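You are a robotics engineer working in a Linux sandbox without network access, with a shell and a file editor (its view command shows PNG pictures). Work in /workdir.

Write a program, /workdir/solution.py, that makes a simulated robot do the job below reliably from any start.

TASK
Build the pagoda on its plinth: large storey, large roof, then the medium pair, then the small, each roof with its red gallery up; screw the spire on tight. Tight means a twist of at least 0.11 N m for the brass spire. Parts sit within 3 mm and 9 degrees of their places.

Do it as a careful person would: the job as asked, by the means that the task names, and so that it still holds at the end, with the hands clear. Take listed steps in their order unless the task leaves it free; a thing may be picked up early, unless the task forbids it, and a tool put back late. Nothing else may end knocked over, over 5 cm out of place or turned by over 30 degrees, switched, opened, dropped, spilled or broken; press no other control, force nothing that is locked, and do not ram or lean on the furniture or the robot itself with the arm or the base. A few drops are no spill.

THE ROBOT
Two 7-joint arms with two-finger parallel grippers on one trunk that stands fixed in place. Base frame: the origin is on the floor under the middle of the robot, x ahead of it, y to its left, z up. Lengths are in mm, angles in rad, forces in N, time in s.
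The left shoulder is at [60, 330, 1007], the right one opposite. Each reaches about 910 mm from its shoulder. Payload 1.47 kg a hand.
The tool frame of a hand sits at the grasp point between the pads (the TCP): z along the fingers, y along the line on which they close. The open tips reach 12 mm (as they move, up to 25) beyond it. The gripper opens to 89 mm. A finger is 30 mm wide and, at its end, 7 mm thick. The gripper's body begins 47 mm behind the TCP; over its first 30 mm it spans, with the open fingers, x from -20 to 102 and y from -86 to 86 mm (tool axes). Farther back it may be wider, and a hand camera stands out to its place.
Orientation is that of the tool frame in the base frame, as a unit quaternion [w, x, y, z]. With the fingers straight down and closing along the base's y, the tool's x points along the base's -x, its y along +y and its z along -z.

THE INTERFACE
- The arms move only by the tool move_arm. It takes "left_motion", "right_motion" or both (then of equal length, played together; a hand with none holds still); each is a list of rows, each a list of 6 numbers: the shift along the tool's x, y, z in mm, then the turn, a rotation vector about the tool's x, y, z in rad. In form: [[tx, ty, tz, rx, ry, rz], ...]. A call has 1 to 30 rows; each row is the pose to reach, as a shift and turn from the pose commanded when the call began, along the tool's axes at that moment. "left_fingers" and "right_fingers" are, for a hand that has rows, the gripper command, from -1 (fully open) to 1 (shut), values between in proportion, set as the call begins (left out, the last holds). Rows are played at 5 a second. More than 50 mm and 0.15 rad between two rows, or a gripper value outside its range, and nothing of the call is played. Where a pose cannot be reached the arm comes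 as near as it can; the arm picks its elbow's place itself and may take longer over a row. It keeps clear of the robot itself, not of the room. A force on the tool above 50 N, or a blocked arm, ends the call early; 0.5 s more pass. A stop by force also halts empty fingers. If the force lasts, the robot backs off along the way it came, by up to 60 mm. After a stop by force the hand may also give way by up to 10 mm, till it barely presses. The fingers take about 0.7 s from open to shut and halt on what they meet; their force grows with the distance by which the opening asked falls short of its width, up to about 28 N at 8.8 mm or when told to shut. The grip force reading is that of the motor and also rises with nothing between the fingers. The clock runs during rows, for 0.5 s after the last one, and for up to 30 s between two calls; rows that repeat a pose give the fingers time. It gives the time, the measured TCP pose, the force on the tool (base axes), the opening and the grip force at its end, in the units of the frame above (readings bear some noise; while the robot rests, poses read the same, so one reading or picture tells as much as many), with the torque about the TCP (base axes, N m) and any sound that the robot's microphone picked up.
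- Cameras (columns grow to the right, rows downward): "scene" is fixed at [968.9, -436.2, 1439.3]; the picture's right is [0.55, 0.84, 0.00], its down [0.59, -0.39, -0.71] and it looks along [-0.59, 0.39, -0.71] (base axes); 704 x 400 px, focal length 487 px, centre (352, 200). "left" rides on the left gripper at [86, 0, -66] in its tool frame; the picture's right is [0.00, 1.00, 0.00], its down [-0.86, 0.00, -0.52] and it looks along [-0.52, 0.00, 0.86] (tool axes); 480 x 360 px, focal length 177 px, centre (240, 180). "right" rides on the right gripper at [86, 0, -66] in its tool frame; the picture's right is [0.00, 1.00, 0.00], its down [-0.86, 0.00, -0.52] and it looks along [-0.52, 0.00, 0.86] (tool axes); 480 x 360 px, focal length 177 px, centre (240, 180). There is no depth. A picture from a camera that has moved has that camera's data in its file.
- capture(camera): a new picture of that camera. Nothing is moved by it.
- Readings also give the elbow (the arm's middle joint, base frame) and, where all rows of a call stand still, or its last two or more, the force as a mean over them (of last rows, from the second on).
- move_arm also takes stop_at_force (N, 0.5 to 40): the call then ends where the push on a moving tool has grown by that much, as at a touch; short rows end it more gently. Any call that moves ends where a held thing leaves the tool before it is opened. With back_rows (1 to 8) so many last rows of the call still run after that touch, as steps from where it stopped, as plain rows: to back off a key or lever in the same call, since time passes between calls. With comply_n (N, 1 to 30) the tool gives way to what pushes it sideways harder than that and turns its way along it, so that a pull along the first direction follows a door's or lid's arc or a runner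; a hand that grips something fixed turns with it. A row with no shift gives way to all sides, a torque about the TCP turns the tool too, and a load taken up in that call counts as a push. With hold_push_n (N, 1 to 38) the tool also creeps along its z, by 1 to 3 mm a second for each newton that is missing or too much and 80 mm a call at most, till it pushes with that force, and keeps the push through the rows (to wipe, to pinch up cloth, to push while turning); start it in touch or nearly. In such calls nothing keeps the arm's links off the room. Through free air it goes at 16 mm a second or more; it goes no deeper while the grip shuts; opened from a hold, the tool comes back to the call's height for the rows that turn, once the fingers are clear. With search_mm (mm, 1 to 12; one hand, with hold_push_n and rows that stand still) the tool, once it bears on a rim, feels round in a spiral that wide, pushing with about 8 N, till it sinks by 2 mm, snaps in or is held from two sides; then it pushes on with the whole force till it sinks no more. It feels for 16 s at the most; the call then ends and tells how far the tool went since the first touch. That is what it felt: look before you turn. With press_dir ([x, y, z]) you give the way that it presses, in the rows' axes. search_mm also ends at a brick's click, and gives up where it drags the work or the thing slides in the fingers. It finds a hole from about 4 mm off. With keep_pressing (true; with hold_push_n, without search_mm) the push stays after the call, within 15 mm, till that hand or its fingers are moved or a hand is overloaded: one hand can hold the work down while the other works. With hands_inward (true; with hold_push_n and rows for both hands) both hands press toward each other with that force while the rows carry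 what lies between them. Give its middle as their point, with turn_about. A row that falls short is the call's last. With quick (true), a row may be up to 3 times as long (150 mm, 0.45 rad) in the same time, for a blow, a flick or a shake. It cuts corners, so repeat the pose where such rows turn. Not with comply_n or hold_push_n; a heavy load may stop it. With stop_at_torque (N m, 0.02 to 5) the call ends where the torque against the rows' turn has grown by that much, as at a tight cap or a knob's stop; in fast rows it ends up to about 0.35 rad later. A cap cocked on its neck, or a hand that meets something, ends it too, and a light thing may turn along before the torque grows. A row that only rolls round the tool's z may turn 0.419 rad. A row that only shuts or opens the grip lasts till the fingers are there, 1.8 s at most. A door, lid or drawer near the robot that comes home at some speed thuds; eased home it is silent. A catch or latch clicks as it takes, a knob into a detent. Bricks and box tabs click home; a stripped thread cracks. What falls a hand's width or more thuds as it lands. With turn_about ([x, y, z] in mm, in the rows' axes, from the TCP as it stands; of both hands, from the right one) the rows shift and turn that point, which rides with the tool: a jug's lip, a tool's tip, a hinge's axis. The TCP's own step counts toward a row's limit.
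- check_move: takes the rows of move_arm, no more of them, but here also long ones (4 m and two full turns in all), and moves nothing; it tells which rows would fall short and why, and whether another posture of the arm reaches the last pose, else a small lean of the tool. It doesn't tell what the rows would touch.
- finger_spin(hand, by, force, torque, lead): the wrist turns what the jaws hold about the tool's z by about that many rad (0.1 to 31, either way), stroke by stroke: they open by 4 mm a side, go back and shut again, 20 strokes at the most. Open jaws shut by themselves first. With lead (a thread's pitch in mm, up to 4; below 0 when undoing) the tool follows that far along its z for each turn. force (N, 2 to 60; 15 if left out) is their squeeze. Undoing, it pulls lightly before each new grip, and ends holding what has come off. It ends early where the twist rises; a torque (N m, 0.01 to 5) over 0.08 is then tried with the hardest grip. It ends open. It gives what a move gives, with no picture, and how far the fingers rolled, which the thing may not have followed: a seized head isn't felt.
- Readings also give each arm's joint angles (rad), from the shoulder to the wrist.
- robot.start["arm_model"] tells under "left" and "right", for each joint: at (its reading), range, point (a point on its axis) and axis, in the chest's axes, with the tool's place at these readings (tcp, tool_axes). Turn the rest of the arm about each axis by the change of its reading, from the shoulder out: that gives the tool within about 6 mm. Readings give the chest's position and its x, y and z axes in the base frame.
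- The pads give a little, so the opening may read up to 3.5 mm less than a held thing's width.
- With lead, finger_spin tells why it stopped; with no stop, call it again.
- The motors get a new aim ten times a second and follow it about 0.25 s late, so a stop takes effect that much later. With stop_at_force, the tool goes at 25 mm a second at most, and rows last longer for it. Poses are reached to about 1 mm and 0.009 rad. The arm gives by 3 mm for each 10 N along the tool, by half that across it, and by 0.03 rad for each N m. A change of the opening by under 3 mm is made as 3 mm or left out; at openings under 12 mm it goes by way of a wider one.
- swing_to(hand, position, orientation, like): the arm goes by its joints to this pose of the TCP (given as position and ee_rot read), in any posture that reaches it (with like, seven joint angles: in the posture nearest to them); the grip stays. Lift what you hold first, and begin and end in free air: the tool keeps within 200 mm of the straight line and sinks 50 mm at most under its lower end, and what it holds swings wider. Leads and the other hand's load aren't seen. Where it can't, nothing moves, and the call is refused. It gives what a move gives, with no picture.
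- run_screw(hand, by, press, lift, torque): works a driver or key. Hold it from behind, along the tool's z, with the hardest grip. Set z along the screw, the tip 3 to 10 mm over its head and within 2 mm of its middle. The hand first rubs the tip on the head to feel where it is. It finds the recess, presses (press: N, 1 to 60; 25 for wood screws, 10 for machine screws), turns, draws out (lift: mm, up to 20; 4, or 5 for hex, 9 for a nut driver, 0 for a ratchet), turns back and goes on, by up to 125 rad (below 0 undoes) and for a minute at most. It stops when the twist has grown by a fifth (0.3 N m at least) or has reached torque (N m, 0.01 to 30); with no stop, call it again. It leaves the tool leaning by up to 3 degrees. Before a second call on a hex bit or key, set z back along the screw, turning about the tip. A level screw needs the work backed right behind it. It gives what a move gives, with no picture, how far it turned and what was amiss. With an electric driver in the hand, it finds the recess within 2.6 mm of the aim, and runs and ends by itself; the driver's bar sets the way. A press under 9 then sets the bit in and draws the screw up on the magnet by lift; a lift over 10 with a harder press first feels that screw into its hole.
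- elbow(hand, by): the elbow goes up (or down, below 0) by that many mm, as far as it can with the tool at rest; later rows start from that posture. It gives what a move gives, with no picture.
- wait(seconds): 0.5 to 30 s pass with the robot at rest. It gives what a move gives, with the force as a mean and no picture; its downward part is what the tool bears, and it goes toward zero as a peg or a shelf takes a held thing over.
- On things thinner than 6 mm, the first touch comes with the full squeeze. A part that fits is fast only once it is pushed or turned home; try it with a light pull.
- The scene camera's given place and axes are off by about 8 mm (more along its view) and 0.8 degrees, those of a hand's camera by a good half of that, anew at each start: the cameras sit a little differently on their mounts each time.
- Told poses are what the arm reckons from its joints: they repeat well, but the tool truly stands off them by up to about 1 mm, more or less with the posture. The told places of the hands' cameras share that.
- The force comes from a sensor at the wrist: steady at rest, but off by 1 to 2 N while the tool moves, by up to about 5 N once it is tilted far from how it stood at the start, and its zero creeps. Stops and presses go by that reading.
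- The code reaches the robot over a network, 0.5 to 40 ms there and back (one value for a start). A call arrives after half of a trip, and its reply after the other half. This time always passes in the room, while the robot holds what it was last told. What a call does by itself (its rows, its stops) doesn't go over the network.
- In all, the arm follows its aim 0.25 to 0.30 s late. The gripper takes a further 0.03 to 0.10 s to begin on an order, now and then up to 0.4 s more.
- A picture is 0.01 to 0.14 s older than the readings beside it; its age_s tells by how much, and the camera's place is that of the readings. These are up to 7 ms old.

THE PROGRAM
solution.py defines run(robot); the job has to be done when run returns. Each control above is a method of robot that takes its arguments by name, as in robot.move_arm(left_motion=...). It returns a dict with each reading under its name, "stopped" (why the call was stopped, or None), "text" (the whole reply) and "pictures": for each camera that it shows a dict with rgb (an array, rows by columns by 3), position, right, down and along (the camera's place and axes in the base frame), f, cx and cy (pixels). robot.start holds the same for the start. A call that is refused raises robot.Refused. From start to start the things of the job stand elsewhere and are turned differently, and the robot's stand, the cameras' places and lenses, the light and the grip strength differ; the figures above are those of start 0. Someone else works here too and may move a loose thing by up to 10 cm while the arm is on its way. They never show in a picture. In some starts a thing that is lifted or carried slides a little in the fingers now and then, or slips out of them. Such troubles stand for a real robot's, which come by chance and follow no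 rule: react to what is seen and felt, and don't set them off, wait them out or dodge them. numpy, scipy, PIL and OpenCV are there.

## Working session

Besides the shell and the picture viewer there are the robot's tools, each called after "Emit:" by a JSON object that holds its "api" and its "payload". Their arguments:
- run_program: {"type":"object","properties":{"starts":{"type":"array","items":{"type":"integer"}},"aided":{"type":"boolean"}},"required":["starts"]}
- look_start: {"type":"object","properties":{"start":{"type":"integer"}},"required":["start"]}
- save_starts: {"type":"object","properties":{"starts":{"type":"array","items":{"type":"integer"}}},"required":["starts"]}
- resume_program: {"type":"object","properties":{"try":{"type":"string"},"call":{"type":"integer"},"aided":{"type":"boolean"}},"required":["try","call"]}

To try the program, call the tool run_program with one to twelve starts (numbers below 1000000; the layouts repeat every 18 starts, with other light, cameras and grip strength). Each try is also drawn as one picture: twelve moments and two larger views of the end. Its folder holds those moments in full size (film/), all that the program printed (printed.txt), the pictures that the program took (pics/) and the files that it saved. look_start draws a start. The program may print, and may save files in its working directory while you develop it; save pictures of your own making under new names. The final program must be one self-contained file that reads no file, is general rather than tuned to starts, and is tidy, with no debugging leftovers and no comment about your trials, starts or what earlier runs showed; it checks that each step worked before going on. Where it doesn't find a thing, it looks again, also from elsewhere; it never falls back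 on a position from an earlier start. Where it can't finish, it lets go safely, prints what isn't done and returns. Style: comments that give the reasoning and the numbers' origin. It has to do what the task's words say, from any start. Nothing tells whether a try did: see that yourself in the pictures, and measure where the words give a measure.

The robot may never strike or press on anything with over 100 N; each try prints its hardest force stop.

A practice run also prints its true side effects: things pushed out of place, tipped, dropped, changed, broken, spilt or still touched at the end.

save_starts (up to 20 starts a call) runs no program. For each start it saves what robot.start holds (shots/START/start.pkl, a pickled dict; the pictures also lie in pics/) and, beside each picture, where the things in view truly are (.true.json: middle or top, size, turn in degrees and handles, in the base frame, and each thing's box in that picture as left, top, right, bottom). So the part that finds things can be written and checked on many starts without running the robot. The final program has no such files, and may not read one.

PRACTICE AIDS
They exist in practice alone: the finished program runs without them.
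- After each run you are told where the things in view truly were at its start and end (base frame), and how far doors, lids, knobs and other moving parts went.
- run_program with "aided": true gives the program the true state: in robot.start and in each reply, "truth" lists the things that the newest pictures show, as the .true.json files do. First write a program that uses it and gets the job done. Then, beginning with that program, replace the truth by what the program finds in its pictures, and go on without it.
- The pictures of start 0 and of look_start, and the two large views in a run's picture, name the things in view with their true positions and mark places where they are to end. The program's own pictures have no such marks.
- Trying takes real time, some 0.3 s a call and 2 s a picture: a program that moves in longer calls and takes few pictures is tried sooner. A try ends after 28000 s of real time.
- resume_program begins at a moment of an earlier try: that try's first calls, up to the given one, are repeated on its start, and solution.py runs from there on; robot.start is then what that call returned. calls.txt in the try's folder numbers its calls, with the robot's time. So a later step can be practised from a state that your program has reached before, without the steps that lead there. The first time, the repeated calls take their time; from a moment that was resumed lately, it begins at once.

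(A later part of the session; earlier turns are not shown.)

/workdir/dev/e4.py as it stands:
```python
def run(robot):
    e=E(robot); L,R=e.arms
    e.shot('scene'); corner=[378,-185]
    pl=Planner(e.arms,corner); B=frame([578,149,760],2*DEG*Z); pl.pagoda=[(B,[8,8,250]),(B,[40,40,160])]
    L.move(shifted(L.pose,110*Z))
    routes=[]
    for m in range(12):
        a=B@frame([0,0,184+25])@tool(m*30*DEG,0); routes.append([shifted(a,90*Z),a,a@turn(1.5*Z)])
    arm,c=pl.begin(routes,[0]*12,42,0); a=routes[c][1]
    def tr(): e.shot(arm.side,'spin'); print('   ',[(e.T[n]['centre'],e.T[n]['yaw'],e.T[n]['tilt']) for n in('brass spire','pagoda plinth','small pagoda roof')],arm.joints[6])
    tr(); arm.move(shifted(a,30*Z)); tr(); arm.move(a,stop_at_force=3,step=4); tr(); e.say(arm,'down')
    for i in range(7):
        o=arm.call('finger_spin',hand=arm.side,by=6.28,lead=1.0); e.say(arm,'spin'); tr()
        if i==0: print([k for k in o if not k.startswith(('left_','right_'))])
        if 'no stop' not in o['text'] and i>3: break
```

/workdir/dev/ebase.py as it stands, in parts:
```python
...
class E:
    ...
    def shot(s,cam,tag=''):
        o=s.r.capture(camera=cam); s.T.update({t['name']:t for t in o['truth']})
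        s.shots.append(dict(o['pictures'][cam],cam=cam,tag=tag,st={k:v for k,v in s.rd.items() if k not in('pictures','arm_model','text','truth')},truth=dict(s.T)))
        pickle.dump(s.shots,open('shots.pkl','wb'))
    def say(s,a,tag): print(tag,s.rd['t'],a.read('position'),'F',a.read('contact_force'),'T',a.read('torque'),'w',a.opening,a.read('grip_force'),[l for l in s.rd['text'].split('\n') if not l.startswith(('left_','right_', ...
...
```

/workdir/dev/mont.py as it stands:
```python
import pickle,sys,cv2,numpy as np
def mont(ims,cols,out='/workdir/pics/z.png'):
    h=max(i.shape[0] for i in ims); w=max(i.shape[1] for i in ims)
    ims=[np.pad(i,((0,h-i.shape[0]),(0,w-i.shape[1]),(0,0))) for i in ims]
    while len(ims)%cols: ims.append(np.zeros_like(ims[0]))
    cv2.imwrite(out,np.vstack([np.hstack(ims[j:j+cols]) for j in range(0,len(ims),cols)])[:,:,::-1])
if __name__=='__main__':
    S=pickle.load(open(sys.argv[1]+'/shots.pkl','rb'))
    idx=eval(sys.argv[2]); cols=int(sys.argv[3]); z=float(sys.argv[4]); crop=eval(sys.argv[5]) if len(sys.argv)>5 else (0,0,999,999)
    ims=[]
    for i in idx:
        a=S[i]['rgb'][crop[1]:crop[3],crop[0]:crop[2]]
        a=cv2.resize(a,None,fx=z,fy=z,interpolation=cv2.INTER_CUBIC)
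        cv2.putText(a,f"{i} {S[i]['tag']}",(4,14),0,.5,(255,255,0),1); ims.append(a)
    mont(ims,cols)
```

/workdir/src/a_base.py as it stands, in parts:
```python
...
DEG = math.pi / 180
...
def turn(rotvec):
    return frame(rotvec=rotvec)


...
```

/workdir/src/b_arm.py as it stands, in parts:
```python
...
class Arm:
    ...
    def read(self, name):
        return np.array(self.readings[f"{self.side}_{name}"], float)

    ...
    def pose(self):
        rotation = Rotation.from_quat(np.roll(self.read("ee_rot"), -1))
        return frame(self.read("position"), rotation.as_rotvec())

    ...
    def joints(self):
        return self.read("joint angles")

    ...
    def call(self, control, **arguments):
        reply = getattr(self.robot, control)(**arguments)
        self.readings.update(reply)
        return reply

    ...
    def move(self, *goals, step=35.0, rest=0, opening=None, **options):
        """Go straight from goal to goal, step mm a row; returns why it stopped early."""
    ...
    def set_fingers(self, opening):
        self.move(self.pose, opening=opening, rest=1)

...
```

Emit:
{"api": "resume_program", "payload": {"try": "006_start5", "call": 196, "aided": true}}

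```text
start 5: the program ran to its end; ended at 385 s after 21 calls; force stops 0; side effects: none; picture: runs/007_start5/film.png
truly, at the start (base frame, mm): pagoda plinth middle [578.0, 150.0, 853.0], turned 2.0 degrees; large pagoda storey middle [556.0, 42.0, 776.0], turned -41.0 degrees; large pagoda roof middle [453.0, 185.0, 772.0], turned -169.0 degrees; medium pagoda storey middle [592.0, 275.0, 774.0], turned -158.0 degrees; medium pagoda roof middle [576.0, -76.0, 772.0], turned -179.0 degrees; small pagoda storey middle [462.0, 87.0, 772.0], turned -2.0 degrees; small pagoda roof middle [544.0, 374.0, 772.0], turned 174.0 degrees; brass spire middle [391.0, 309.0, 769.0], turned -155.0 degrees; new paperback middle [708.0, 192.0, 782.0], turned -97.0 degrees
truly, at the end (base frame, mm): pagoda plinth middle [577.0, 147.0, 853.0], turned -162.0 degrees; large pagoda storey middle [577.0, 147.0, 798.0], turned -162.0 degrees; large pagoda roof middle [577.0, 147.0, 825.0], turned 19.0 degrees; medium pagoda storey middle [577.0, 148.0, 851.0], turned 18.0 degrees; medium pagoda roof middle [577.0, 148.0, 876.0], turned 19.0 degrees; small pagoda storey middle [577.0, 148.0, 900.0], turned -162.0 degrees; small pagoda roof middle [577.0, 148.0, 924.0], turned 18.0 degrees; brass spire middle [577.0, 147.0, 971.0], turned -163.0 degrees; new paperback middle [708.0, 192.0, 782.0], turned -97.0 degrees; paperback book middle [705.0, 190.0, 768.0], turned -84.0 degrees; cassette middle [695.0, 20.0, 764.0], turned -100.0 degrees; recipe card middle [695.0, 360.0, 761.0], turned -86.0 degrees; disc player play key middle [825.0, 35.0, 801.0], slid to -0.0 (shut 0.0, open 2.0); right bench drawer middle [589.0, 185.0, 645.0], slid to 0.0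 (shut 0.0, open 320.0); disc player skip key middle [825.0, 6.0, 801.0], slid to -0.0 (shut 0.0, open 2.0); disc player open catch middle [850.0, 30.0, 807.0], slid to -0.0 (shut 0.0, open 6.0)
truly, parts that move: disc player play key slides from 0 (shut) to 2 (open) mm: -0 at the start, -0 to -0 on the way, -0 at the end; disc player skip key slides from 0 (shut) to 2 (open) mm: -0 at the start, -0 to -0 on the way, -0 at the end; disc player open catch slides from 0 (shut) to 6 (open) mm: -0 at the start, -0 to -0 on the way, -0 at the end; right bench drawer slides from 0 (shut) to 320 (open) mm: 0 at the start, 0 to 0 on the way, 0 at the end
  plan left 7 0.28 [ 0.39  0.25 -0.06  1.47  0.02  1.43  0.88]
    [([578.0, 149.0, 975.0], 6.0, 0), ([578.0, 149.0, 853.0], 2.0, 0), ([578.0, 149.0, 924.0], -178.0, 0)] 0.888
    [([578.0, 149.0, 975.0], 6.0, 0), ([578.0, 149.0, 853.0], 2.0, 0), ([578.0, 149.0, 924.0], -178.0, 0)] 0.881
    [([578.0, 149.0, 975.0], 6.0, 0), ([578.0, 149.0, 853.0], 2.0, 0), ([578.0, 149.0, 924.0], -178.0, 0)] 0.89
down 232.0 [577.5 149.4 968.8] F [-0.3 -0.2  0.1] T [ 0.03 -0.06  0.  ] w 42.1 0.0 
spin 250.9 [577.9 149.4 967.5] F [ 0.1 -0.4  0.2] T [ 0.07  0.01 -0.01] w 38.7 0.1 ['fingers rolled: 6.283', 'strokes: 3']
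    [([578.0, 150.0, 974.0], 6.0, 0), ([578.0, 150.0, 853.0], 2.0, 0), ([579.0, 150.0, 924.0], -178.0, 0)] -2.183
['stopped', 'text', 't', 'chest position', 'chest axes', 'fingers rolled', 'strokes', 'truth', 'pictures']
spin 277.5 [578.1 149.4 966.9] F [-0.1 -0.4  0.3] T [ 0.07 -0.03 -0.01] w 38.7 0.0 ['fingers rolled: 6.283', 'strokes: 3']
    [([578.0, 149.0, 973.0], 5.0, 0), ([578.0, 149.0, 853.0], 0.0, 0), ([578.0, 149.0, 924.0], 180.0, 0)] -2.169
spin 304.1 [576.6 149.2 966.1] F [-0.2 -0.6  0.2] T [ 0.1  -0.04 -0.01] w 38.7 0.2 ['fingers rolled: 6.283', 'strokes: 3']
    [([577.0, 149.0, 972.0], 3.0, 0), ([577.0, 149.0, 853.0], -1.0, 0), ([577.0, 149.0, 924.0], 179.0, 0)] -2.169
spin 337.2 [575.9 148.3 965.2] F [-0.1 -0.6  0.1] T [ 0.1  -0.02  0.  ] w 39.3 0.0 ['fingers rolled: 6.266', 'strokes: 3']
    [([576.0, 148.0, 971.0], -2.0, 0), ([576.0, 148.0, 853.0], -4.0, 0), ([576.0, 148.0, 924.0], 176.0, 0)] -1.131
spin 385.3 [576.  147.8 963.9] F [-0.2 -0.5  0.6] T [ 0.09 -0.05  0.  ] w 39.3 0.1 ['fingers rolled: 3.822', 'strokes: 7', 'stopped: it turns too hard, or the strokes slip, at about 0.25 N m']
    [([577.0, 147.0, 971.0], -163.0, 0), ([577.0, 147.0, 853.0], -162.0, 0), ([577.0, 148.0, 924.0], 18.0, 0)] 0.037
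```

```bash
cd /workdir && ls src dev
tail -16 runs/007_start5/calls.txt | tr '\n' ';'
cat > dev/e5.py <<'E'
def run(robot):
    e=E(robot); L,R=e.arms; arm=L
    def tr(): e.shot('scene','spin'); print('   ',[(e.T[n]['centre'],e.T[n]['yaw'],e.T[n]['tilt']) for n in('brass spire','pagoda plinth') if n in e.T],arm.joints[6])
    print([l for l in robot.start['text'].split('\n') if 'allow' in l])
    def roll(a,n,dz=0,rest=0,**kw):
        rows=[[0,0,dz*k/n,0,0,a*k/n] for k in range(1,n+1)]
        return arm.call('move_arm',left_motion=rows+[rows[-1]]*rest,**kw)
    roll(-4.8,14); arm.set_fingers(0); e.say(arm,'grip')
    roll(4.8,20,.76,stop_at_torque=.08); e.say(arm,'stroke'); tr()
    arm.set_fingers(38); roll(-4.0,14); arm.set_fingers(0); e.say(arm,'grip')
    roll(2.5,25,.3,stop_at_torque=.06); e.say(arm,'stroke'); tr()
    for i in range(5):
        roll(.03,1,rest=4); e.say(arm,'more'); tr()
    roll(0,5,hold_push_n=12,keep_pressing=True); e.say(arm,'press')
    for i in range(8):
        roll(.03,1,rest=4,hold_push_n=12,keep_pressing=True); e.say(arm,'more'); tr()
    arm.call('wait',seconds=1); e.say(arm,'wait')
    arm.call('wait',seconds=1); e.say(arm,'wait')
    arm.set_fingers(38); e.say(arm,'open')
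E
cat src/a_base.py src/b_arm.py src/d_plan.py dev/ebase.py dev/e5.py > solution.py
```

```text
dev:
cal8.pkl
dims.py
e1.py
e2.py
e3.py
e4.py
ebase.py
explib.py
mont.py
ortho.py
t.py
vis0.py

src:
a_base.py
b_arm.py
d_plan.py
202 228.8 s swing_to;203 228.8 s capture;204 229.8 s move_arm;205 229.8 s capture;206 232.0 s move_arm;207 232.0 s capture;208 250.9 s finger_spin;209 250.9 s capture;210 277.5 s finger_spin;211 277.5 s capture;212 304.1 s finger_spin;213 304.1 s capture;214 337.2 s finger_spin;215 337.2 s capture;216 385.3 s finger_spin;217 385.3 s capture;
```

Emit:
{"api": "resume_program", "payload": {"try": "007_start5", "call": 212, "aided": true}}

```text
start 5: the program ran to its end; ended at 349 s after 39 calls; force stops 0; side effects: pagoda spire is still touched; picture: runs/008_start5/film.png
truly, at the start (base frame, mm): pagoda plinth middle [578.0, 150.0, 853.0], turned 2.0 degrees; large pagoda storey middle [556.0, 42.0, 776.0], turned -41.0 degrees; large pagoda roof middle [453.0, 185.0, 772.0], turned -169.0 degrees; medium pagoda storey middle [592.0, 275.0, 774.0], turned -158.0 degrees; medium pagoda roof middle [576.0, -76.0, 772.0], turned -179.0 degrees; small pagoda storey middle [462.0, 87.0, 772.0], turned -2.0 degrees; small pagoda roof middle [544.0, 374.0, 772.0], turned 174.0 degrees; brass spire middle [391.0, 309.0, 769.0], turned -155.0 degrees; new paperback middle [708.0, 192.0, 782.0], turned -97.0 degrees
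truly, at the end (base frame, mm): pagoda plinth middle [578.0, 149.0, 853.0], turned -2.0 degrees; large pagoda storey middle [578.0, 149.0, 798.0], turned -1.0 degrees; large pagoda roof middle [578.0, 149.0, 825.0], turned 179.0 degrees; medium pagoda storey middle [578.0, 149.0, 851.0], turned 179.0 degrees; medium pagoda roof middle [578.0, 149.0, 876.0], turned -180.0 degrees; small pagoda storey middle [578.0, 149.0, 900.0], turned -2.0 degrees; small pagoda roof middle [578.0, 149.0, 924.0], turned 178.0 degrees; brass spire middle [578.0, 149.0, 971.0], turned -16.0 degrees; new paperback middle [708.0, 192.0, 782.0], turned -97.0 degrees; paperback book middle [705.0, 190.0, 768.0], turned -84.0 degrees; cassette middle [695.0, 20.0, 764.0], turned -100.0 degrees; recipe card middle [695.0, 360.0, 761.0], turned -86.0 degrees; disc player play key middle [825.0, 35.0, 801.0], slid to -0.0 (shut 0.0, open 2.0); right bench drawer middle [589.0, 185.0, 645.0], slid to 0.0 (shut 0.0, open 320.0); disc player skip key middle [825.0, 6.0, 801.0], slid to -0.0 (shut 0.0, open 2.0); disc player open catch middle [850.0, 30.0, 807.0], slid to -0.0 (shut 0.0, open 6.0)
truly, parts that move: right bench drawer slides from 0 (shut) to 320 (open) mm: 0 at the start, 0 to 0 on the way, 0 at the end; disc player play key slides from 0 (shut) to 2 (open) mm: -0 at the start, -0 to -0 on the way, -0 at the end; disc player skip key slides from 0 (shut) to 2 (open) mm: -0 at the start, -0 to -0 on the way, -0 at the end; disc player open catch slides from 0 (shut) to 6 (open) mm: -0 at the start, -0 to -0 on the way, -0 at the end
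.0, 971.0], 7.0, 0), ([577.0, 149.0, 853.0], -1.0, 0)] 0.421
more 324.1 [577.  149.2 964.9] F [-0.4 -0.8  0.7] T [ 0.09 -0.05  0.12] w 25.2 23.1 
    [([577.0, 149.0, 971.0], 5.0, 0), ([577.0, 149.0, 853.0], -1.0, 0)] 0.394
more 325.6 [577.  149.2 964.9] F [-0.3 -0.8  0.5] T [ 0.1  -0.05  0.13] w 25.2 22.9 
    [([577.0, 149.0, 971.0], 4.0, 0), ([577.0, 149.0, 853.0], -1.0, 0)] 0.365
more 327.2 [577.  149.2 964.9] F [-0.5 -0.5  0.3] T [ 0.07 -0.07  0.12] w 25.2 23.3 
    [([577.0, 149.0, 971.0], 2.0, 0), ([577.0, 149.0, 853.0], -1.0, 0)] 0.337
more 328.8 [577.  149.2 964.9] F [-0.3 -0.3  0.3] T [ 0.03 -0.04  0.14] w 25.2 22.7 
    [([577.0, 149.0, 971.0], 0.0, 0), ([577.0, 149.0, 853.0], -1.0, 0)] 0.305
more 330.3 [577.  149.2 964.9] F [-0.4 -0.5  0.1] T [ 0.08 -0.06  0.19] w 25.2 22.9 
    [([577.0, 149.0, 971.0], -1.0, 0), ([577.0, 149.0, 853.0], -1.0, 0)] 0.281
press 331.9 [577.6 149.3 963.1] F [-3.   0.3 10.7] T [0.12 0.01 0.15] w 25.2 22.7 
more 333.4 [577.8 149.2 961.6] F [-3.   0.5 11.1] T [0.11 0.   0.14] w 25.2 22.4 
    [([577.0, 149.0, 971.0], -2.0, 0), ([577.0, 149.0, 853.0], -1.0, 0)] 0.251
more 335.0 [578.1 149.  961.1] F [-2.7  1.8 12.4] T [0.11 0.03 0.04] w 25.2 22.6 
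    [([577.0, 149.0, 971.0], -2.0, 0), ([577.0, 149.0, 853.0], -1.0, 0)] 0.223
more 336.6 [578.2 149.  961. ] F [-2.7  1.8 12.3] T [0.1  0.   0.04] w 25.2 22.9 
    [([577.0, 149.0, 971.0], -4.0, 0), ([577.0, 149.0, 853.0], -1.0, 0)] 0.187
more 338.2 [578.2 148.9 961. ] F [-2.   1.3 10.8] T [0.06 0.05 0.05] w 25.2 23.1 
    [([577.0, 149.0, 971.0], -6.0, 0), ([577.0, 149.0, 853.0], -1.0, 0)] 0.161
more 339.7 [578.3 148.8 961. ] F [-2.6  1.4 12.3] T [0.02 0.08 0.06] w 25.2 22.5 
    [([577.0, 149.0, 971.0], -8.0, 0), ([577.0, 149.0, 853.0], -1.0, 0)] 0.127
more 341.3 [578.3 148.8 961. ] F [-2.5  1.2 12.2] T [0.04 0.1  0.07] w 25.2 22.9 
    [([578.0, 149.0, 971.0], -9.0, 0), ([578.0, 149.0, 853.0], -2.0, 0)] 0.106
more 342.9 [578.7 148.8 960.9] F [-0.5  0.2 11.8] T [-0.03  0.11  0.03] w 24.7 23.4 
    [([578.0, 149.0, 971.0], -14.0, 0), ([578.0, 149.0, 853.0], -2.0, 0)] 0.07
more 344.5 [578.8 148.7 960.9] F [-0.5  0.1 11.6] T [0.01 0.12 0.07] w 24.7 22.8 
    [([578.0, 149.0, 971.0], -17.0, 0), ([578.0, 149.0, 853.0], -2.0, 0)] 0.038
wait 346.0 [578.8 148.7 960.9] F [-0.5  0.3 11.6] T [0.   0.11 0.04] w 24.7 23.0 
wait 347.6 [578.8 148.7 960.9] F [-0.6  0.1 11.7] T [0.03 0.09 0.04] w 24.7 23.1 
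open 348.7 [578.9 148.4 958.8] F [ 0.4 -0.5 10.2] T [ 0.09  0.03 -0.02] w 38.5 0.0
```

```bash
cd /workdir && head -8 runs/008_start5/printed.txt | cut -c1-260; python3 dev/mont.py runs/006_start5 "[1,2,3,4,6,7]" 6 1.3 "(140,70,340,290)"; cp pics/z.png pics/z1.png;  python3 dev/mont.py runs/007_start5 "[1,2,3,4,7,8]" 6 1.3 "(140,70,340,290)"; python3 -c "
import cv2,numpy as np
cv2.imwrite('pics/z.png',np.vstack([cv2.imread('pics/z1.png'),cv2.imread('pics/z.png')]))"
```

```text
[]
grip 308.6 [576.7 149.5 965.6] F [ 0.2 -0.4  0.3] T [ 0.1  -0.08  0.01] w 26.0 22.6 
stroke 313.1 [577.  149.2 964.7] F [-0.3  0.   0.7] T [ 0.07 -0.05 -0.01] w 26.0 22.3 
    [([577.0, 149.0, 971.0], 88.0, 0), ([577.0, 149.0, 853.0], -1.0, 0)] -2.171
grip 319.0 [577.1 149.2 965.1] F [ 1.  -0.9  0.3] T [ 0.1  -0.07  0.02] w 25.2 22.8 
stroke 322.5 [577.  149.2 964.9] F [-0.4 -0.7  0.5] T [ 0.08 -0.07  0.08] w 25.2 22.7 ['stopped in row 15 (left hand): the torque grew by the amount asked; the commanded pose is now the measured one']
    [([577.0, 149.0, 971.0], 7.0, 0), ([577.0, 149.0, 853.0], -1.0, 0)] 0.421
more 324.1 [577.  149.2 964.9] F [-0.4 -0.8  0.7] T [ 0.09 -0.05  0.12] w 25.2 23.1 
```

View /workdir/pics/z.png

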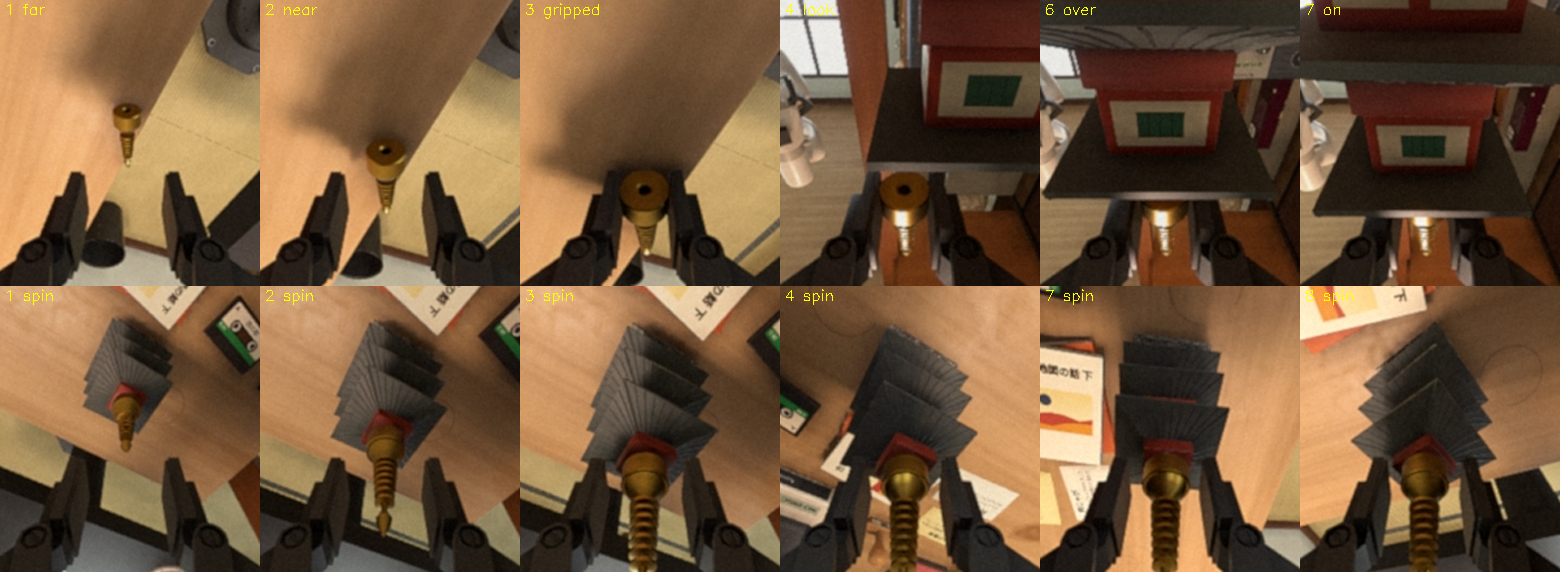

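```bash
cd /workdir && tail -3 runs/008_start5/calls.txt; cat > dev/e6.py <<'E'
def run(robot):
    e=E(robot); L,R=e.arms; arm=L
    def tr():
        o=robot.capture(camera='scene'); T={t['name']:t for t in o['truth']}
        print('   ',o['text'][:80],[(T[n]['centre'],T[n]['yaw']) for n in('brass spire','pagoda plinth') if n in T],arm.joints[6])
    def roll(a,n,dz=0,rest=0,**kw):
        rows=[[0,0,dz*k/n,0,0,a*k/n] for k in range(1,n+1)]
        return arm.call('move_arm',left_motion=rows+[rows[-1]]*rest,**kw)
    p=arm.pose; p[:3,3]=[577.5,149.2,965.2]; arm.move(p); roll(-1,3); tr(); arm.set_fingers(0); e.say(arm,'grip')
    for i in range(8):
        roll(.06,2,rest=3); e.say(arm,'more')
        if i%2: tr()
    arm.set_fingers(38); e.say(arm,'open')
E
cat src/a_base.py src/b_arm.py src/d_plan.py dev/ebase.py dev/e6.py > solution.py
```

```text
249 346.0 s wait
250 347.6 s wait
251 348.7 s move_arm
```

Emit:
{"api": "resume_program", "payload": {"try": "008_start5", "call": 251, "aided": true}}

```text
start 5: the program ran to its end; ended at 366 s after 17 calls; force stops 0; side effects: none; picture: runs/009_start5/film.png
truly, at the start (base frame, mm): pagoda plinth middle [578.0, 150.0, 853.0], turned 2.0 degrees; large pagoda storey middle [556.0, 42.0, 776.0], turned -41.0 degrees; large pagoda roof middle [453.0, 185.0, 772.0], turned -169.0 degrees; medium pagoda storey middle [592.0, 275.0, 774.0], turned -158.0 degrees; medium pagoda roof middle [576.0, -76.0, 772.0], turned -179.0 degrees; small pagoda storey middle [462.0, 87.0, 772.0], turned -2.0 degrees; small pagoda roof middle [544.0, 374.0, 772.0], turned 174.0 degrees; brass spire middle [391.0, 309.0, 769.0], turned -155.0 degrees; new paperback middle [708.0, 192.0, 782.0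], turned -97.0 degrees
truly, at the end (base frame, mm): pagoda plinth middle [577.0, 149.0, 853.0], turned -3.0 degrees; large pagoda storey middle [577.0, 149.0, 798.0], turned -2.0 degrees; large pagoda roof middle [577.0, 149.0, 825.0], turned 178.0 degrees; medium pagoda storey middle [577.0, 149.0, 851.0], turned 178.0 degrees; medium pagoda roof middle [577.0, 149.0, 876.0], turned 179.0 degrees; small pagoda storey middle [577.0, 149.0, 900.0], turned -3.0 degrees; small pagoda roof middle [577.0, 149.0, 924.0], turned 177.0 degrees; brass spire middle [577.0, 149.0, 971.0], turned -43.0 degrees; new paperback middle [708.0, 192.0, 782.0], turned -97.0 degrees; paperback book middle [705.0, 190.0, 768.0], turned -84.0 degrees; cassette middle [695.0, 20.0, 764.0], turned -100.0 degrees; recipe card middle [695.0, 360.0, 761.0], turned -86.0 degrees; disc player play key middle [825.0, 35.0, 801.0], slid to -0.0 (shut 0.0, open 2.0); right bench drawer middle [589.0, 185.0, 645.0], slid to 0.0 (shut 0.0, open 320.0); disc player skip key middle [825.0, 6.0, 801.0], slid to -0.0 (shut 0.0, open 2.0); disc player open catch middle [850.0, 30.0, 807.0], slid to -0.0 (shut 0.0, open 6.0)
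truly, parts that move: disc player play key slides from 0 (shut) to 2 (open) mm: -0 at the start, -0 to -0 on the way, -0 at the end; right bench drawer slides from 0 (shut) to 320 (open) mm: 0 at the start, 0 to 0 on the way, 0 at the end; disc player skip key slides from 0 (shut) to 2 (open) mm: -0 at the start, -0 to -0 on the way, -0 at the end; disc player open catch slides from 0 (shut) to 6 (open) mm: -0 at the start, -0 to -0 on the way, -0 at the end
    taken [([578.0, 149.0, 971.0], -15.0), ([578.0, 149.0, 853.0], -2.0)] 1.021
grip 351.9 [576.8 149.  960.9] F [ 1.6 -2.3  5.8] T [0.12 0.01 0.  ] w 26.0 23.3 
more 353.5 [576.  148.4 960.8] F [ 0.  -2.3  5.5] T [0.17 0.09 0.04] w 26.0 23.0 
more 355.0 [576.  148.5 960.8] F [-0.3 -2.   5.4] T [0.18 0.04 0.05] w 26.0 23.0 
    taken [([577.0, 149.0, 971.0], -22.0), ([577.0, 149.0, 853.0], -3.0)] 0.911
more 356.6 [576.  148.5 960.7] F [-0.1 -1.7  5.2] T [0.15 0.06 0.06] w 26.0 22.8 
more 358.1 [576.  148.6 960.7] F [-0.3 -2.   5.3] T [0.12 0.07 0.06] w 26.0 23.2 
    taken [([577.0, 149.0, 971.0], -29.0), ([577.0, 149.0, 853.0], -3.0)] 0.789
more 359.7 [576.  148.7 960.7] F [-0.6 -2.2  5. ] T [0.13 0.02 0.07] w 26.0 23.4 
more 361.2 [576.  148.7 960.7] F [-0.1 -2.5  5.6] T [0.17 0.1  0.07] w 26.0 22.6 
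    taken [([577.0, 149.0, 971.0], -36.0), ([577.0, 149.0, 853.0], -3.0)] 0.67
more 362.8 [576.  148.8 960.7] F [-0.5 -2.3  5.4] T [0.16 0.   0.08] w 26.0 23.4 
more 364.4 [576.  148.8 960.7] F [-0.2 -1.9  5.7] T [0.13 0.04 0.07] w 26.0 23.3 
    taken [([577.0, 149.0, 971.0], -43.0), ([577.0, 149.0, 853.0], -3.0)] 0.553
open 365.9 [575.9 148.8 960.6] F [-0.2 -0.2  0.7] T [ 0.05 -0.04  0.  ] w 38.5 0.0
```

```bash
cd /workdir && cat > dev/e6.py <<'E'
def run(robot):
    e=E(robot); L,R=e.arms; arm=L
    def tr():
        o=robot.capture(camera='scene'); T={t['name']:t for t in o['truth']}
        print('   ',o['text'][:80],[(T[n]['centre'][2],T[n]['yaw']) for n in('brass spire','pagoda plinth') if n in T])
    known=set(robot.start)
    def roll(a,n,dz=0,rest=0,**kw):
        rows=[[0,0,dz*k/n,0,0,a*k/n] for k in range(1,n+1)]
        o=arm.call('move_arm',left_motion=rows+[rows[-1]]*rest,**kw)
        print(arm.joints[6],arm.read('torque')[2],arm.read('contact_force')[2],arm.opening,{k:o[k] for k in o if k not in known and 'allow' not in k and k!='truth'} or '',end=' | ')
    roll(-4.8,14); arm.set_fingers(0)
    roll(4.8,20,.76,stop_at_torque=.08)
    arm.set_fingers(38); roll(-4.0,14); arm.set_fingers(0)
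    roll(1.1,10,.2); tr()
    for i in range(32):
        roll(.03,1,rest=3)
        if i%4==3: tr()
    arm.set_fingers(38); e.say(arm,'open'); tr()
E
cat src/a_base.py src/b_arm.py src/d_plan.py dev/ebase.py dev/e6.py > solution.py
```

```text
(no output)
```

Emit:
{"api": "resume_program", "payload": {"try": "007_start5", "call": 212, "aided": true}}

```text
start 5: the program ran to its end; ended at 366 s after 50 calls; force stops 0; side effects: none; picture: runs/010_start5/film.png
truly, at the start (base frame, mm): pagoda plinth middle [578.0, 150.0, 853.0], turned 2.0 degrees; large pagoda storey middle [556.0, 42.0, 776.0], turned -41.0 degrees; large pagoda roof middle [453.0, 185.0, 772.0], turned -169.0 degrees; medium pagoda storey middle [592.0, 275.0, 774.0], turned -158.0 degrees; medium pagoda roof middle [576.0, -76.0, 772.0], turned -179.0 degrees; small pagoda storey middle [462.0, 87.0, 772.0], turned -2.0 degrees; small pagoda roof middle [544.0, 374.0, 772.0], turned 174.0 degrees; brass spire middle [391.0, 309.0, 769.0], turned -155.0 degrees; new paperback middle [708.0, 192.0, 782.0], turned -97.0 degrees
truly, at the end (base frame, mm): pagoda plinth middle [577.0, 149.0, 853.0], turned -2.0 degrees; large pagoda storey middle [578.0, 149.0, 798.0], turned -1.0 degrees; large pagoda roof middle [577.0, 149.0, 825.0], turned 179.0 degrees; medium pagoda storey middle [577.0, 149.0, 851.0], turned 179.0 degrees; medium pagoda roof middle [577.0, 149.0, 876.0], turned 180.0 degrees; small pagoda storey middle [577.0, 149.0, 900.0], turned -2.0 degrees; small pagoda roof middle [577.0, 149.0, 924.0], turned 178.0 degrees; brass spire middle [577.0, 149.0, 971.0], turned -5.0 degrees; new paperback middle [708.0, 192.0, 782.0], turned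 -97.0 degrees; paperback book middle [705.0, 190.0, 768.0], turned -84.0 degrees; cassette middle [695.0, 20.0, 764.0], turned -100.0 degrees; recipe card middle [695.0, 360.0, 761.0], turned -86.0 degrees; disc player play key middle [825.0, 35.0, 801.0], slid to -0.0 (shut 0.0, open 2.0); right bench drawer middle [589.0, 185.0, 645.0], slid to 0.0 (shut 0.0, open 320.0); disc player skip key middle [825.0, 6.0, 801.0], slid to -0.0 (shut 0.0, open 2.0); disc player open catch middle [850.0, 30.0, 807.0], slid to -0.0 (shut 0.0, open 6.0)
truly, parts that move: disc player play key slides from 0 (shut) to 2 (open) mm: -0 at the start, -0 to -0 on the way, -0 at the end; right bench drawer slides from 0 (shut) to 320 (open) mm: 0 at the start, 0 to 0 on the way, 0 at the end; disc player skip key slides from 0 (shut) to 2 (open) mm: -0 at the start, -0 to -0 on the way, -0 at the end; disc player open catch slides from 0 (shut) to 6 (open) mm: -0 at the start, -0 to -0 on the way, -0 at the end
2.536 -0.01 0.2 38.7  | -2.171 -0.01 0.7 26.0  | 1.754 -0.01 0.4 38.5  | 0.674 0.04 0.0 25.2  |     taken [(971.0, 24.0), (853.0, -1.0)]
0.648 0.02 0.2 25.2  | 0.618 0.03 0.2 25.2  | 0.585 0.03 0.3 25.2  | 0.557 0.03 -0.1 25.2  |     taken [(971.0, 17.0), (853.0, -1.0)]
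0.529 0.05 0.1 25.2  | 0.501 0.05 0.2 25.2  | 0.466 0.07 0.2 25.2  | 0.44 0.07 0.6 25.2  |     taken [(971.0, 10.0), (853.0, -1.0)]
0.408 0.09 0.5 25.2  | 0.384 0.12 0.6 25.2  | 0.353 0.12 0.4 25.2  | 0.325 0.14 0.4 25.2  |     taken [(971.0, 4.0), (853.0, -1.0)]
0.295 0.15 0.6 25.2  | 0.264 0.16 0.6 25.2  | 0.234 0.18 0.3 25.2  | 0.204 0.19 0.4 25.2  |     taken [(971.0, -3.0), (853.0, -1.0)]
0.18 0.19 0.4 25.2  | 0.147 0.18 0.3 25.5  | 0.117 0.17 0.3 25.5  | 0.091 0.16 0.5 25.5  |     taken [(971.0, -5.0), (853.0, -2.0)]
0.059 0.14 0.5 26.0  | 0.024 0.12 0.5 26.0  | 0.002 0.14 0.5 26.0  | -0.03 0.11 0.4 26.0  |     taken [(971.0, -5.0), (853.0, -2.0)]
-0.063 0.1 0.3 26.0  | -0.093 0.09 0.2 26.0  | -0.124 0.08 0.3 26.0  | -0.147 0.05 0.5 25.5  |     taken [(971.0, -5.0), (853.0, -2.0)]
-0.183 0.04 0.4 25.5  | -0.208 0.03 0.6 25.5  | -0.237 0.01 0.7 25.2  | -0.272 -0.03 0.5 25.2  |     taken [(971.0, -5.0), (853.0, -2.0)]
open 366.0 [576.7 149.6 964.5] F [-0.2 -0.6  0.5] T [ 0.1  -0.02 -0.01] w 37.7 0.1 
    taken [(971.0, -5.0), (853.0, -2.0)]
```

```bash
cd /workdir && tail -1 runs/009_start5/calls.txt; cat > dev/e6.py <<'E'
def run(robot):
    e=E(robot); L,R=e.arms; arm=L
    def tr():
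        o=robot.capture(camera='scene'); T={t['name']:t for t in o['truth']}
        print('   ',o['text'][:80],[(T[n]['centre'][2],T[n]['yaw']) for n in('brass spire','pagoda plinth') if n in T])
    known=set(robot.start)
    def roll(a,n,dz=0,rest=0,**kw):
        rows=[[0,0,dz*k/n,0,0,a*k/n] for k in range(1,n+1)]
        o=arm.call('move_arm',left_motion=rows+[rows[-1]]*rest,**kw)
        print(arm.joints[6],arm.pose[2,3],arm.read('torque')[2],arm.read('contact_force')[2],arm.opening,{k:o[k] for k in o if k not in known and 'allow' not in k and k!='truth'} or '',end=' | ')
    roll(0,2,-5); roll(-1,4); arm.set_fingers(0)
    for i in range(12):
        roll(.04,1,rest=3)
        if i%4==3: tr()
    arm.set_fingers(38); e.say(arm,'open'); tr()
E
cat src/a_base.py src/b_arm.py src/d_plan.py dev/ebase.py dev/e6.py > solution.py
```

```text
268 365.9 s move_arm
```

Emit:
{"api": "resume_program", "payload": {"try": "009_start5", "call": 268, "aided": true}}

```text
start 5: the program ran to its end; ended at 388 s after 20 calls; force stops 0; side effects: none; picture: runs/011_start5/film.png
truly, at the start (base frame, mm): pagoda plinth middle [578.0, 150.0, 853.0], turned 2.0 degrees; large pagoda storey middle [556.0, 42.0, 776.0], turned -41.0 degrees; large pagoda roof middle [453.0, 185.0, 772.0], turned -169.0 degrees; medium pagoda storey middle [592.0, 275.0, 774.0], turned -158.0 degrees; medium pagoda roof middle [576.0, -76.0, 772.0], turned -179.0 degrees; small pagoda storey middle [462.0, 87.0, 772.0], turned -2.0 degrees; small pagoda roof middle [544.0, 374.0, 772.0], turned 174.0 degrees; brass spire middle [391.0, 309.0, 769.0], turned -155.0 degrees; new paperback middle [708.0, 192.0, 782.0], turned -97.0 degrees
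truly, at the end (base frame, mm): pagoda plinth middle [575.0, 151.0, 853.0], turned -26.0 degrees; large pagoda storey middle [575.0, 151.0, 798.0], turned -25.0 degrees; large pagoda roof middle [575.0, 151.0, 825.0], turned 155.0 degrees; medium pagoda storey middle [575.0, 151.0, 851.0], turned 155.0 degrees; medium pagoda roof middle [575.0, 151.0, 876.0], turned 156.0 degrees; small pagoda storey middle [575.0, 151.0, 900.0], turned -26.0 degrees; small pagoda roof middle [575.0, 151.0, 924.0], turned 154.0 degrees; brass spire middle [575.0, 151.0, 971.0], turned -66.0 degrees; new paperback middle [708.0, 192.0, 782.0], turned -97.0 degrees; paperback book middle [705.0, 190.0, 768.0], turned -84.0 degrees; cassette middle [695.0, 20.0, 764.0], turned -100.0 degrees; recipe card middle [695.0, 360.0, 761.0], turned -86.0 degrees; disc player play key middle [825.0, 35.0, 801.0], slid to -0.0 (shut 0.0, open 2.0); right bench drawer middle [589.0, 185.0, 645.0], slid to 0.0 (shut 0.0, open 320.0); disc player skip key middle [825.0, 6.0, 801.0], slid to -0.0 (shut 0.0, open 2.0); disc player open catch middle [850.0, 30.0, 807.0], slid to -0.0 (shut 0.0, open 6.0)
truly, parts that move: disc player play key slides from 0 (shut) to 2 (open) mm: -0 at the start, -0 to -0 on the way, -0 at the end; right bench drawer slides from 0 (shut) to 320 (open) mm: 0 at the start, 0 to 0 on the way, 0 at the end; disc player skip key slides from 0 (shut) to 2 (open) mm: -0 at the start, -0 to -0 on the way, -0 at the end; disc player open catch slides from 0 (shut) to 6 (open) mm: -0 at the start, -0 to -0 on the way, -0 at the end
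0.545 962.6 -0.01 0.5 38.5  | 1.534 962.2 0.0 0.6 38.5  | 1.496 962.7 0.05 0.6 24.7  | 1.452 962.8 0.03 0.6 24.7  | 1.412 962.7 0.01 0.7 24.7  | 1.374 962.6 0.02 0.2 24.7  |     taken [(971.0, -48.0), (853.0, -9.0)]
1.335 962.5 0.11 0.6 24.7  | 1.3 962.6 0.07 1.1 24.7  | 1.257 962.9 0.0 1.8 24.7  | 1.216 962.6 0.03 2.9 24.7  |     taken [(971.0, -57.0), (853.0, -17.0)]
1.182 962.6 0.12 3.0 24.7  | 1.141 962.5 0.03 2.5 24.7  | 1.107 962.6 0.15 3.9 24.7  | 1.056 962.4 0.03 2.0 24.7  |     taken [(971.0, -66.0), (853.0, -26.0)]
open 387.7 [575.5 149.1 961.9] F [-0.4 -0.5  0.7] T [ 0.09 -0.07 -0.01] w 38.5 0.0 
    taken [(971.0, -66.0), (853.0, -26.0)]
```

```bash
cd /workdir
cat > dev/e6.py <<'E'
def run(robot):
    e=E(robot); L,R=e.arms; arm=L
    def tr():
        o=robot.capture(camera='scene'); T={t['name']:t for t in o['truth']}
        return (T['brass spire']['yaw']-T['pagoda plinth']['yaw']+180)%360-180,T['pagoda plinth']['yaw'],T['brass spire']['centre']
    def roll(a,n,dz=0,rest=0,**kw):
        rows=[[0,0,dz*k/n,0,0,a*k/n] for k in range(1,n+1)]
        o=arm.call('move_arm',left_motion=rows+[rows[-1]]*rest,**kw)
    roll(-4.8,14); arm.set_fingers(0)
    roll(4.8,20,.76,stop_at_torque=.08)
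    arm.set_fingers(38); roll(-4.0,14); arm.set_fingers(0)
    roll(1.1,10,.2); arm.set_fingers(38); c=tr()[2]
    for z,ph,w in((963,0,0),(965,0,0),(965,.3,0),(967,0,0),(969,0,0),(965,0,22),(963,.3,22)):
        p=arm.pose@turn(ph*Z); p[:3,3]=[c[0],c[1],z]; arm.move(p); arm.move(p); arm.set_fingers(w)
        print('z',arm.pose[:3,3],'w',w,arm.opening,arm.read('grip_force'),end=': ')
        for i in range(12):
            roll(.05,1,rest=3); print(int(arm.read('torque')[2]*100),end=' ')
            if i%4==3: r=tr(); print('(%d,%d,%.1f)'%(r[0],r[1],arm.opening),end=' ')
        print(arm.read('contact_force'))
        for k in range(3):
            if r[0]<22: roll(-(26-r[0])*DEG,6); r=tr()
        c=r[2]; arm.set_fingers(38)
E
cat src/a_base.py src/b_arm.py src/d_plan.py dev/ebase.py dev/e6.py > solution.py
```

```text
(no output)
```

Emit:
{"api": "resume_program", "payload": {"try": "007_start5", "call": 212, "aided": true}}

```text
start 5: the program ran to its end; ended at 481 s after 160 calls; force stops 0; side effects: none; picture: runs/012_start5/film.png
truly, at the start (base frame, mm): pagoda plinth middle [578.0, 150.0, 853.0], turned 2.0 degrees; large pagoda storey middle [556.0, 42.0, 776.0], turned -41.0 degrees; large pagoda roof middle [453.0, 185.0, 772.0], turned -169.0 degrees; medium pagoda storey middle [592.0, 275.0, 774.0], turned -158.0 degrees; medium pagoda roof middle [576.0, -76.0, 772.0], turned -179.0 degrees; small pagoda storey middle [462.0, 87.0, 772.0], turned -2.0 degrees; small pagoda roof middle [544.0, 374.0, 772.0], turned 174.0 degrees; brass spire middle [391.0, 309.0, 769.0], turned -155.0 degrees; new paperback middle [708.0, 192.0, 782.0], turned -97.0 degrees
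truly, at the end (base frame, mm): pagoda plinth middle [577.0, 150.0, 853.0], turned -14.0 degrees; large pagoda storey middle [577.0, 150.0, 798.0], turned -14.0 degrees; large pagoda roof middle [577.0, 150.0, 825.0], turned 167.0 degrees; medium pagoda storey middle [577.0, 150.0, 851.0], turned 167.0 degrees; medium pagoda roof middle [577.0, 150.0, 876.0], turned 168.0 degrees; small pagoda storey middle [577.0, 150.0, 900.0], turned -14.0 degrees; small pagoda roof middle [577.0, 150.0, 924.0], turned 165.0 degrees; brass spire middle [577.0, 150.0, 971.0], turned 12.0 degrees; new paperback middle [708.0, 192.0, 782.0], turned -97.0 degrees; paperback book middle [705.0, 190.0, 768.0], turned -84.0 degrees; cassette middle [695.0, 20.0, 764.0], turned -100.0 degrees; recipe card middle [695.0, 360.0, 761.0], turned -86.0 degrees; disc player play key middle [825.0, 35.0, 801.0], slid to -0.0 (shut 0.0, open 2.0); right bench drawer middle [589.0, 185.0, 645.0], slid to 0.0 (shut 0.0, open 320.0); disc player skip key middle [825.0, 6.0, 801.0], slid to -0.0 (shut 0.0, open 2.0); disc player open catch middle [850.0, 30.0, 807.0], slid to -0.0 (shut 0.0, open 6.0)
truly, parts that move: disc player play key slides from 0 (shut) to 2 (open) mm: -0 at the start, -0 to -0 on the way, -0 at the end; right bench drawer slides from 0 (shut) to 320 (open) mm: 0 at the start, 0 to 0 on the way, 0 at the end; disc player skip key slides from 0 (shut) to 2 (open) mm: -0 at the start, -0 to -0 on the way, -0 at the end; disc player open catch slides from 0 (shut) to 6 (open) mm: -0 at the start, -0 to -0 on the way, -0 at the end
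z [577.3 149.3 962.5] w 0 25.2 23.1: 2 3 5 7 (13,-1,25.2) 4 9 -1 9 (8,-11,24.7) 0 -1 3 10 (6,-20,24.7) [-3.  -0.3  3. ]
z [575.3 146.5 965. ] w 0 24.7 22.3: 3 1 4 5 (16,-18,24.7) 3 4 1 -1 (12,-25,24.7) 4 9 -4 2 (6,-31,24.7) [2.5 0.1 1.4]
z [576.7 148.7 964.9] w 0 26.0 22.4: 1 3 3 7 (12,-28,26.0) 8 11 6 4 (6,-28,26.0) 4 -1 -6 3 (6,-28,24.7) [-0.4 -0.6  0.3]
z [577.7 148.2 967.1] w 0 24.7 22.6: -1 3 2 4 (15,-28,24.7) 3 8 9 10 (5,-28,24.7) 14 4 20 11 (-3,-30,24.7) [-0.7 -0.1  0.3]
z [577.1 149.2 969. ] w 0 24.7 22.9: 3 5 3 7 (12,-30,24.7) 6 11 10 15 (2,-30,24.7) 19 16 22 13 (-3,-35,24.7) [-0.7 -0.4  0.6]
z [577.  148.9 965.3] w 22 24.7 17.4: 2 2 5 7 (12,-35,24.7) 9 11 14 14 (1,-35,24.7) 15 19 9 12 (-4,-39,24.7) [0.4 0.8 0.4]
z [576.4 149.8 963.5] w 22 26.0 17.6: 0 4 5 5 (15,-14,26.0) 7 8 7 5 (8,-14,26.0) 5 1 -2 -4 (8,-14,25.2) [-0.2 -0.8  0.3]
```

```bash
cd /workdir && cat > dev/e6.py <<'E'
def run(robot):
    e=E(robot); L,R=e.arms; arm=L
    def tr():
        o=robot.capture(camera='scene'); T={t['name']:t for t in o['truth']}
        return (T['brass spire']['yaw']-T['pagoda plinth']['yaw']+180)%360-180,T['pagoda plinth']['yaw'],T['brass spire']['centre']
    def roll(a,n,dz=0,rest=0,**kw):
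        rows=[[0,0,dz*k/n,0,0,a*k/n] for k in range(1,n+1)]
        o=arm.call('move_arm',left_motion=rows+[rows[-1]]*rest,**kw)
    roll(0,2,-6); roll(-1.5,5)
    for z,ph,w in((968,0,0),(968,.3,0),(968,0,22)):
        c=tr()[2]
        p=arm.pose@turn(ph*Z); p[:3,3]=[c[0],c[1],z]; arm.move(p); arm.move(p); arm.set_fingers(w)
        print('z',arm.pose[:3,3],'w',w,arm.opening,arm.read('grip_force'),end=': ')
        for i in range(12):
            roll(.06,1,rest=3); print(int(arm.read('torque')[2]*100),end=' ')
            if i%4==3: r=tr(); print('(%d,%d,%.1f)'%(r[0],r[1],arm.opening),end=' ')
        print(arm.read('contact_force'))
        arm.set_fingers(38)
E
cat src/a_base.py src/b_arm.py src/d_plan.py dev/ebase.py dev/e6.py > solution.py
```

```text
(no output)
```

Emit:
{"api": "resume_program", "payload": {"try": "009_start5", "call": 268, "aided": true}}

```text
start 5: the program ran to its end; ended at 430 s after 62 calls; force stops 0; side effects: none; picture: runs/013_start5/film.png
truly, at the start (base frame, mm): pagoda plinth middle [578.0, 150.0, 853.0], turned 2.0 degrees; large pagoda storey middle [556.0, 42.0, 776.0], turned -41.0 degrees; large pagoda roof middle [453.0, 185.0, 772.0], turned -169.0 degrees; medium pagoda storey middle [592.0, 275.0, 774.0], turned -158.0 degrees; medium pagoda roof middle [576.0, -76.0, 772.0], turned -179.0 degrees; small pagoda storey middle [462.0, 87.0, 772.0], turned -2.0 degrees; small pagoda roof middle [544.0, 374.0, 772.0], turned 174.0 degrees; brass spire middle [391.0, 309.0, 769.0], turned -155.0 degrees; new paperback middle [708.0, 192.0, 782.0], turned -97.0 degrees
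truly, at the end (base frame, mm): pagoda plinth middle [579.0, 148.0, 853.0], turned -110.0 degrees; large pagoda storey middle [579.0, 148.0, 798.0], turned -110.0 degrees; large pagoda roof middle [579.0, 148.0, 825.0], turned 71.0 degrees; medium pagoda storey middle [579.0, 148.0, 851.0], turned 71.0 degrees; medium pagoda roof middle [579.0, 148.0, 876.0], turned 72.0 degrees; small pagoda storey middle [579.0, 148.0, 900.0], turned -111.0 degrees; small pagoda roof middle [579.0, 148.0, 924.0], turned 69.0 degrees; brass spire middle [579.0, 148.0, 971.0], turned -150.0 degrees; new paperback middle [708.0, 192.0, 782.0], turned -97.0 degrees; paperback book middle [705.0, 190.0, 768.0], turned -84.0 degrees; cassette middle [695.0, 20.0, 764.0], turned -100.0 degrees; recipe card middle [695.0, 360.0, 761.0], turned -86.0 degrees; disc player play key middle [825.0, 35.0, 801.0], slid to -0.0 (shut 0.0, open 2.0); right bench drawer middle [589.0, 185.0, 645.0], slid to 0.0 (shut 0.0, open 320.0); disc player skip key middle [825.0, 6.0, 801.0], slid to -0.0 (shut 0.0, open 2.0); disc player open catch middle [850.0, 30.0, 807.0], slid to -0.0 (shut 0.0, open 6.0)
truly, parts that move: disc player play key slides from 0 (shut) to 2 (open) mm: -0 at the start, -0 to -0 on the way, -0 at the end; right bench drawer slides from 0 (shut) to 320 (open) mm: 0 at the start, 0 to 0 on the way, 0 at the end; disc player skip key slides from 0 (shut) to 2 (open) mm: -0 at the start, -0 to -0 on the way, -0 at the end; disc player open catch slides from 0 (shut) to 6 (open) mm: -0 at the start, -0 to -0 on the way, -0 at the end
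z [576.5 148.7 968.6] w 0 25.2 23.0: 17 14 14 13 (-40,-16,25.2) 3 4 20 8 (-40,-25,25.5) 16 12 12 6 (-40,-25,26.0) [-0.5 -0.4  0.6]
z [576.8 149.2 968.1] w 0 25.2 23.0: 15 12 9 3 (-40,-40,25.2) 4 18 14 8 (-40,-53,25.2) 4 3 7 1 (-40,-68,24.7) [0.4 1.8 1.1]
z [577.8 149.3 967.8] w 22 24.7 17.8: 14 6 1 10 (-40,-82,24.7) 0 1 -1 1 (-41,-96,24.7) 1 2 12 0 (-40,-110,24.7) [1.3 0.5 0.6]
```

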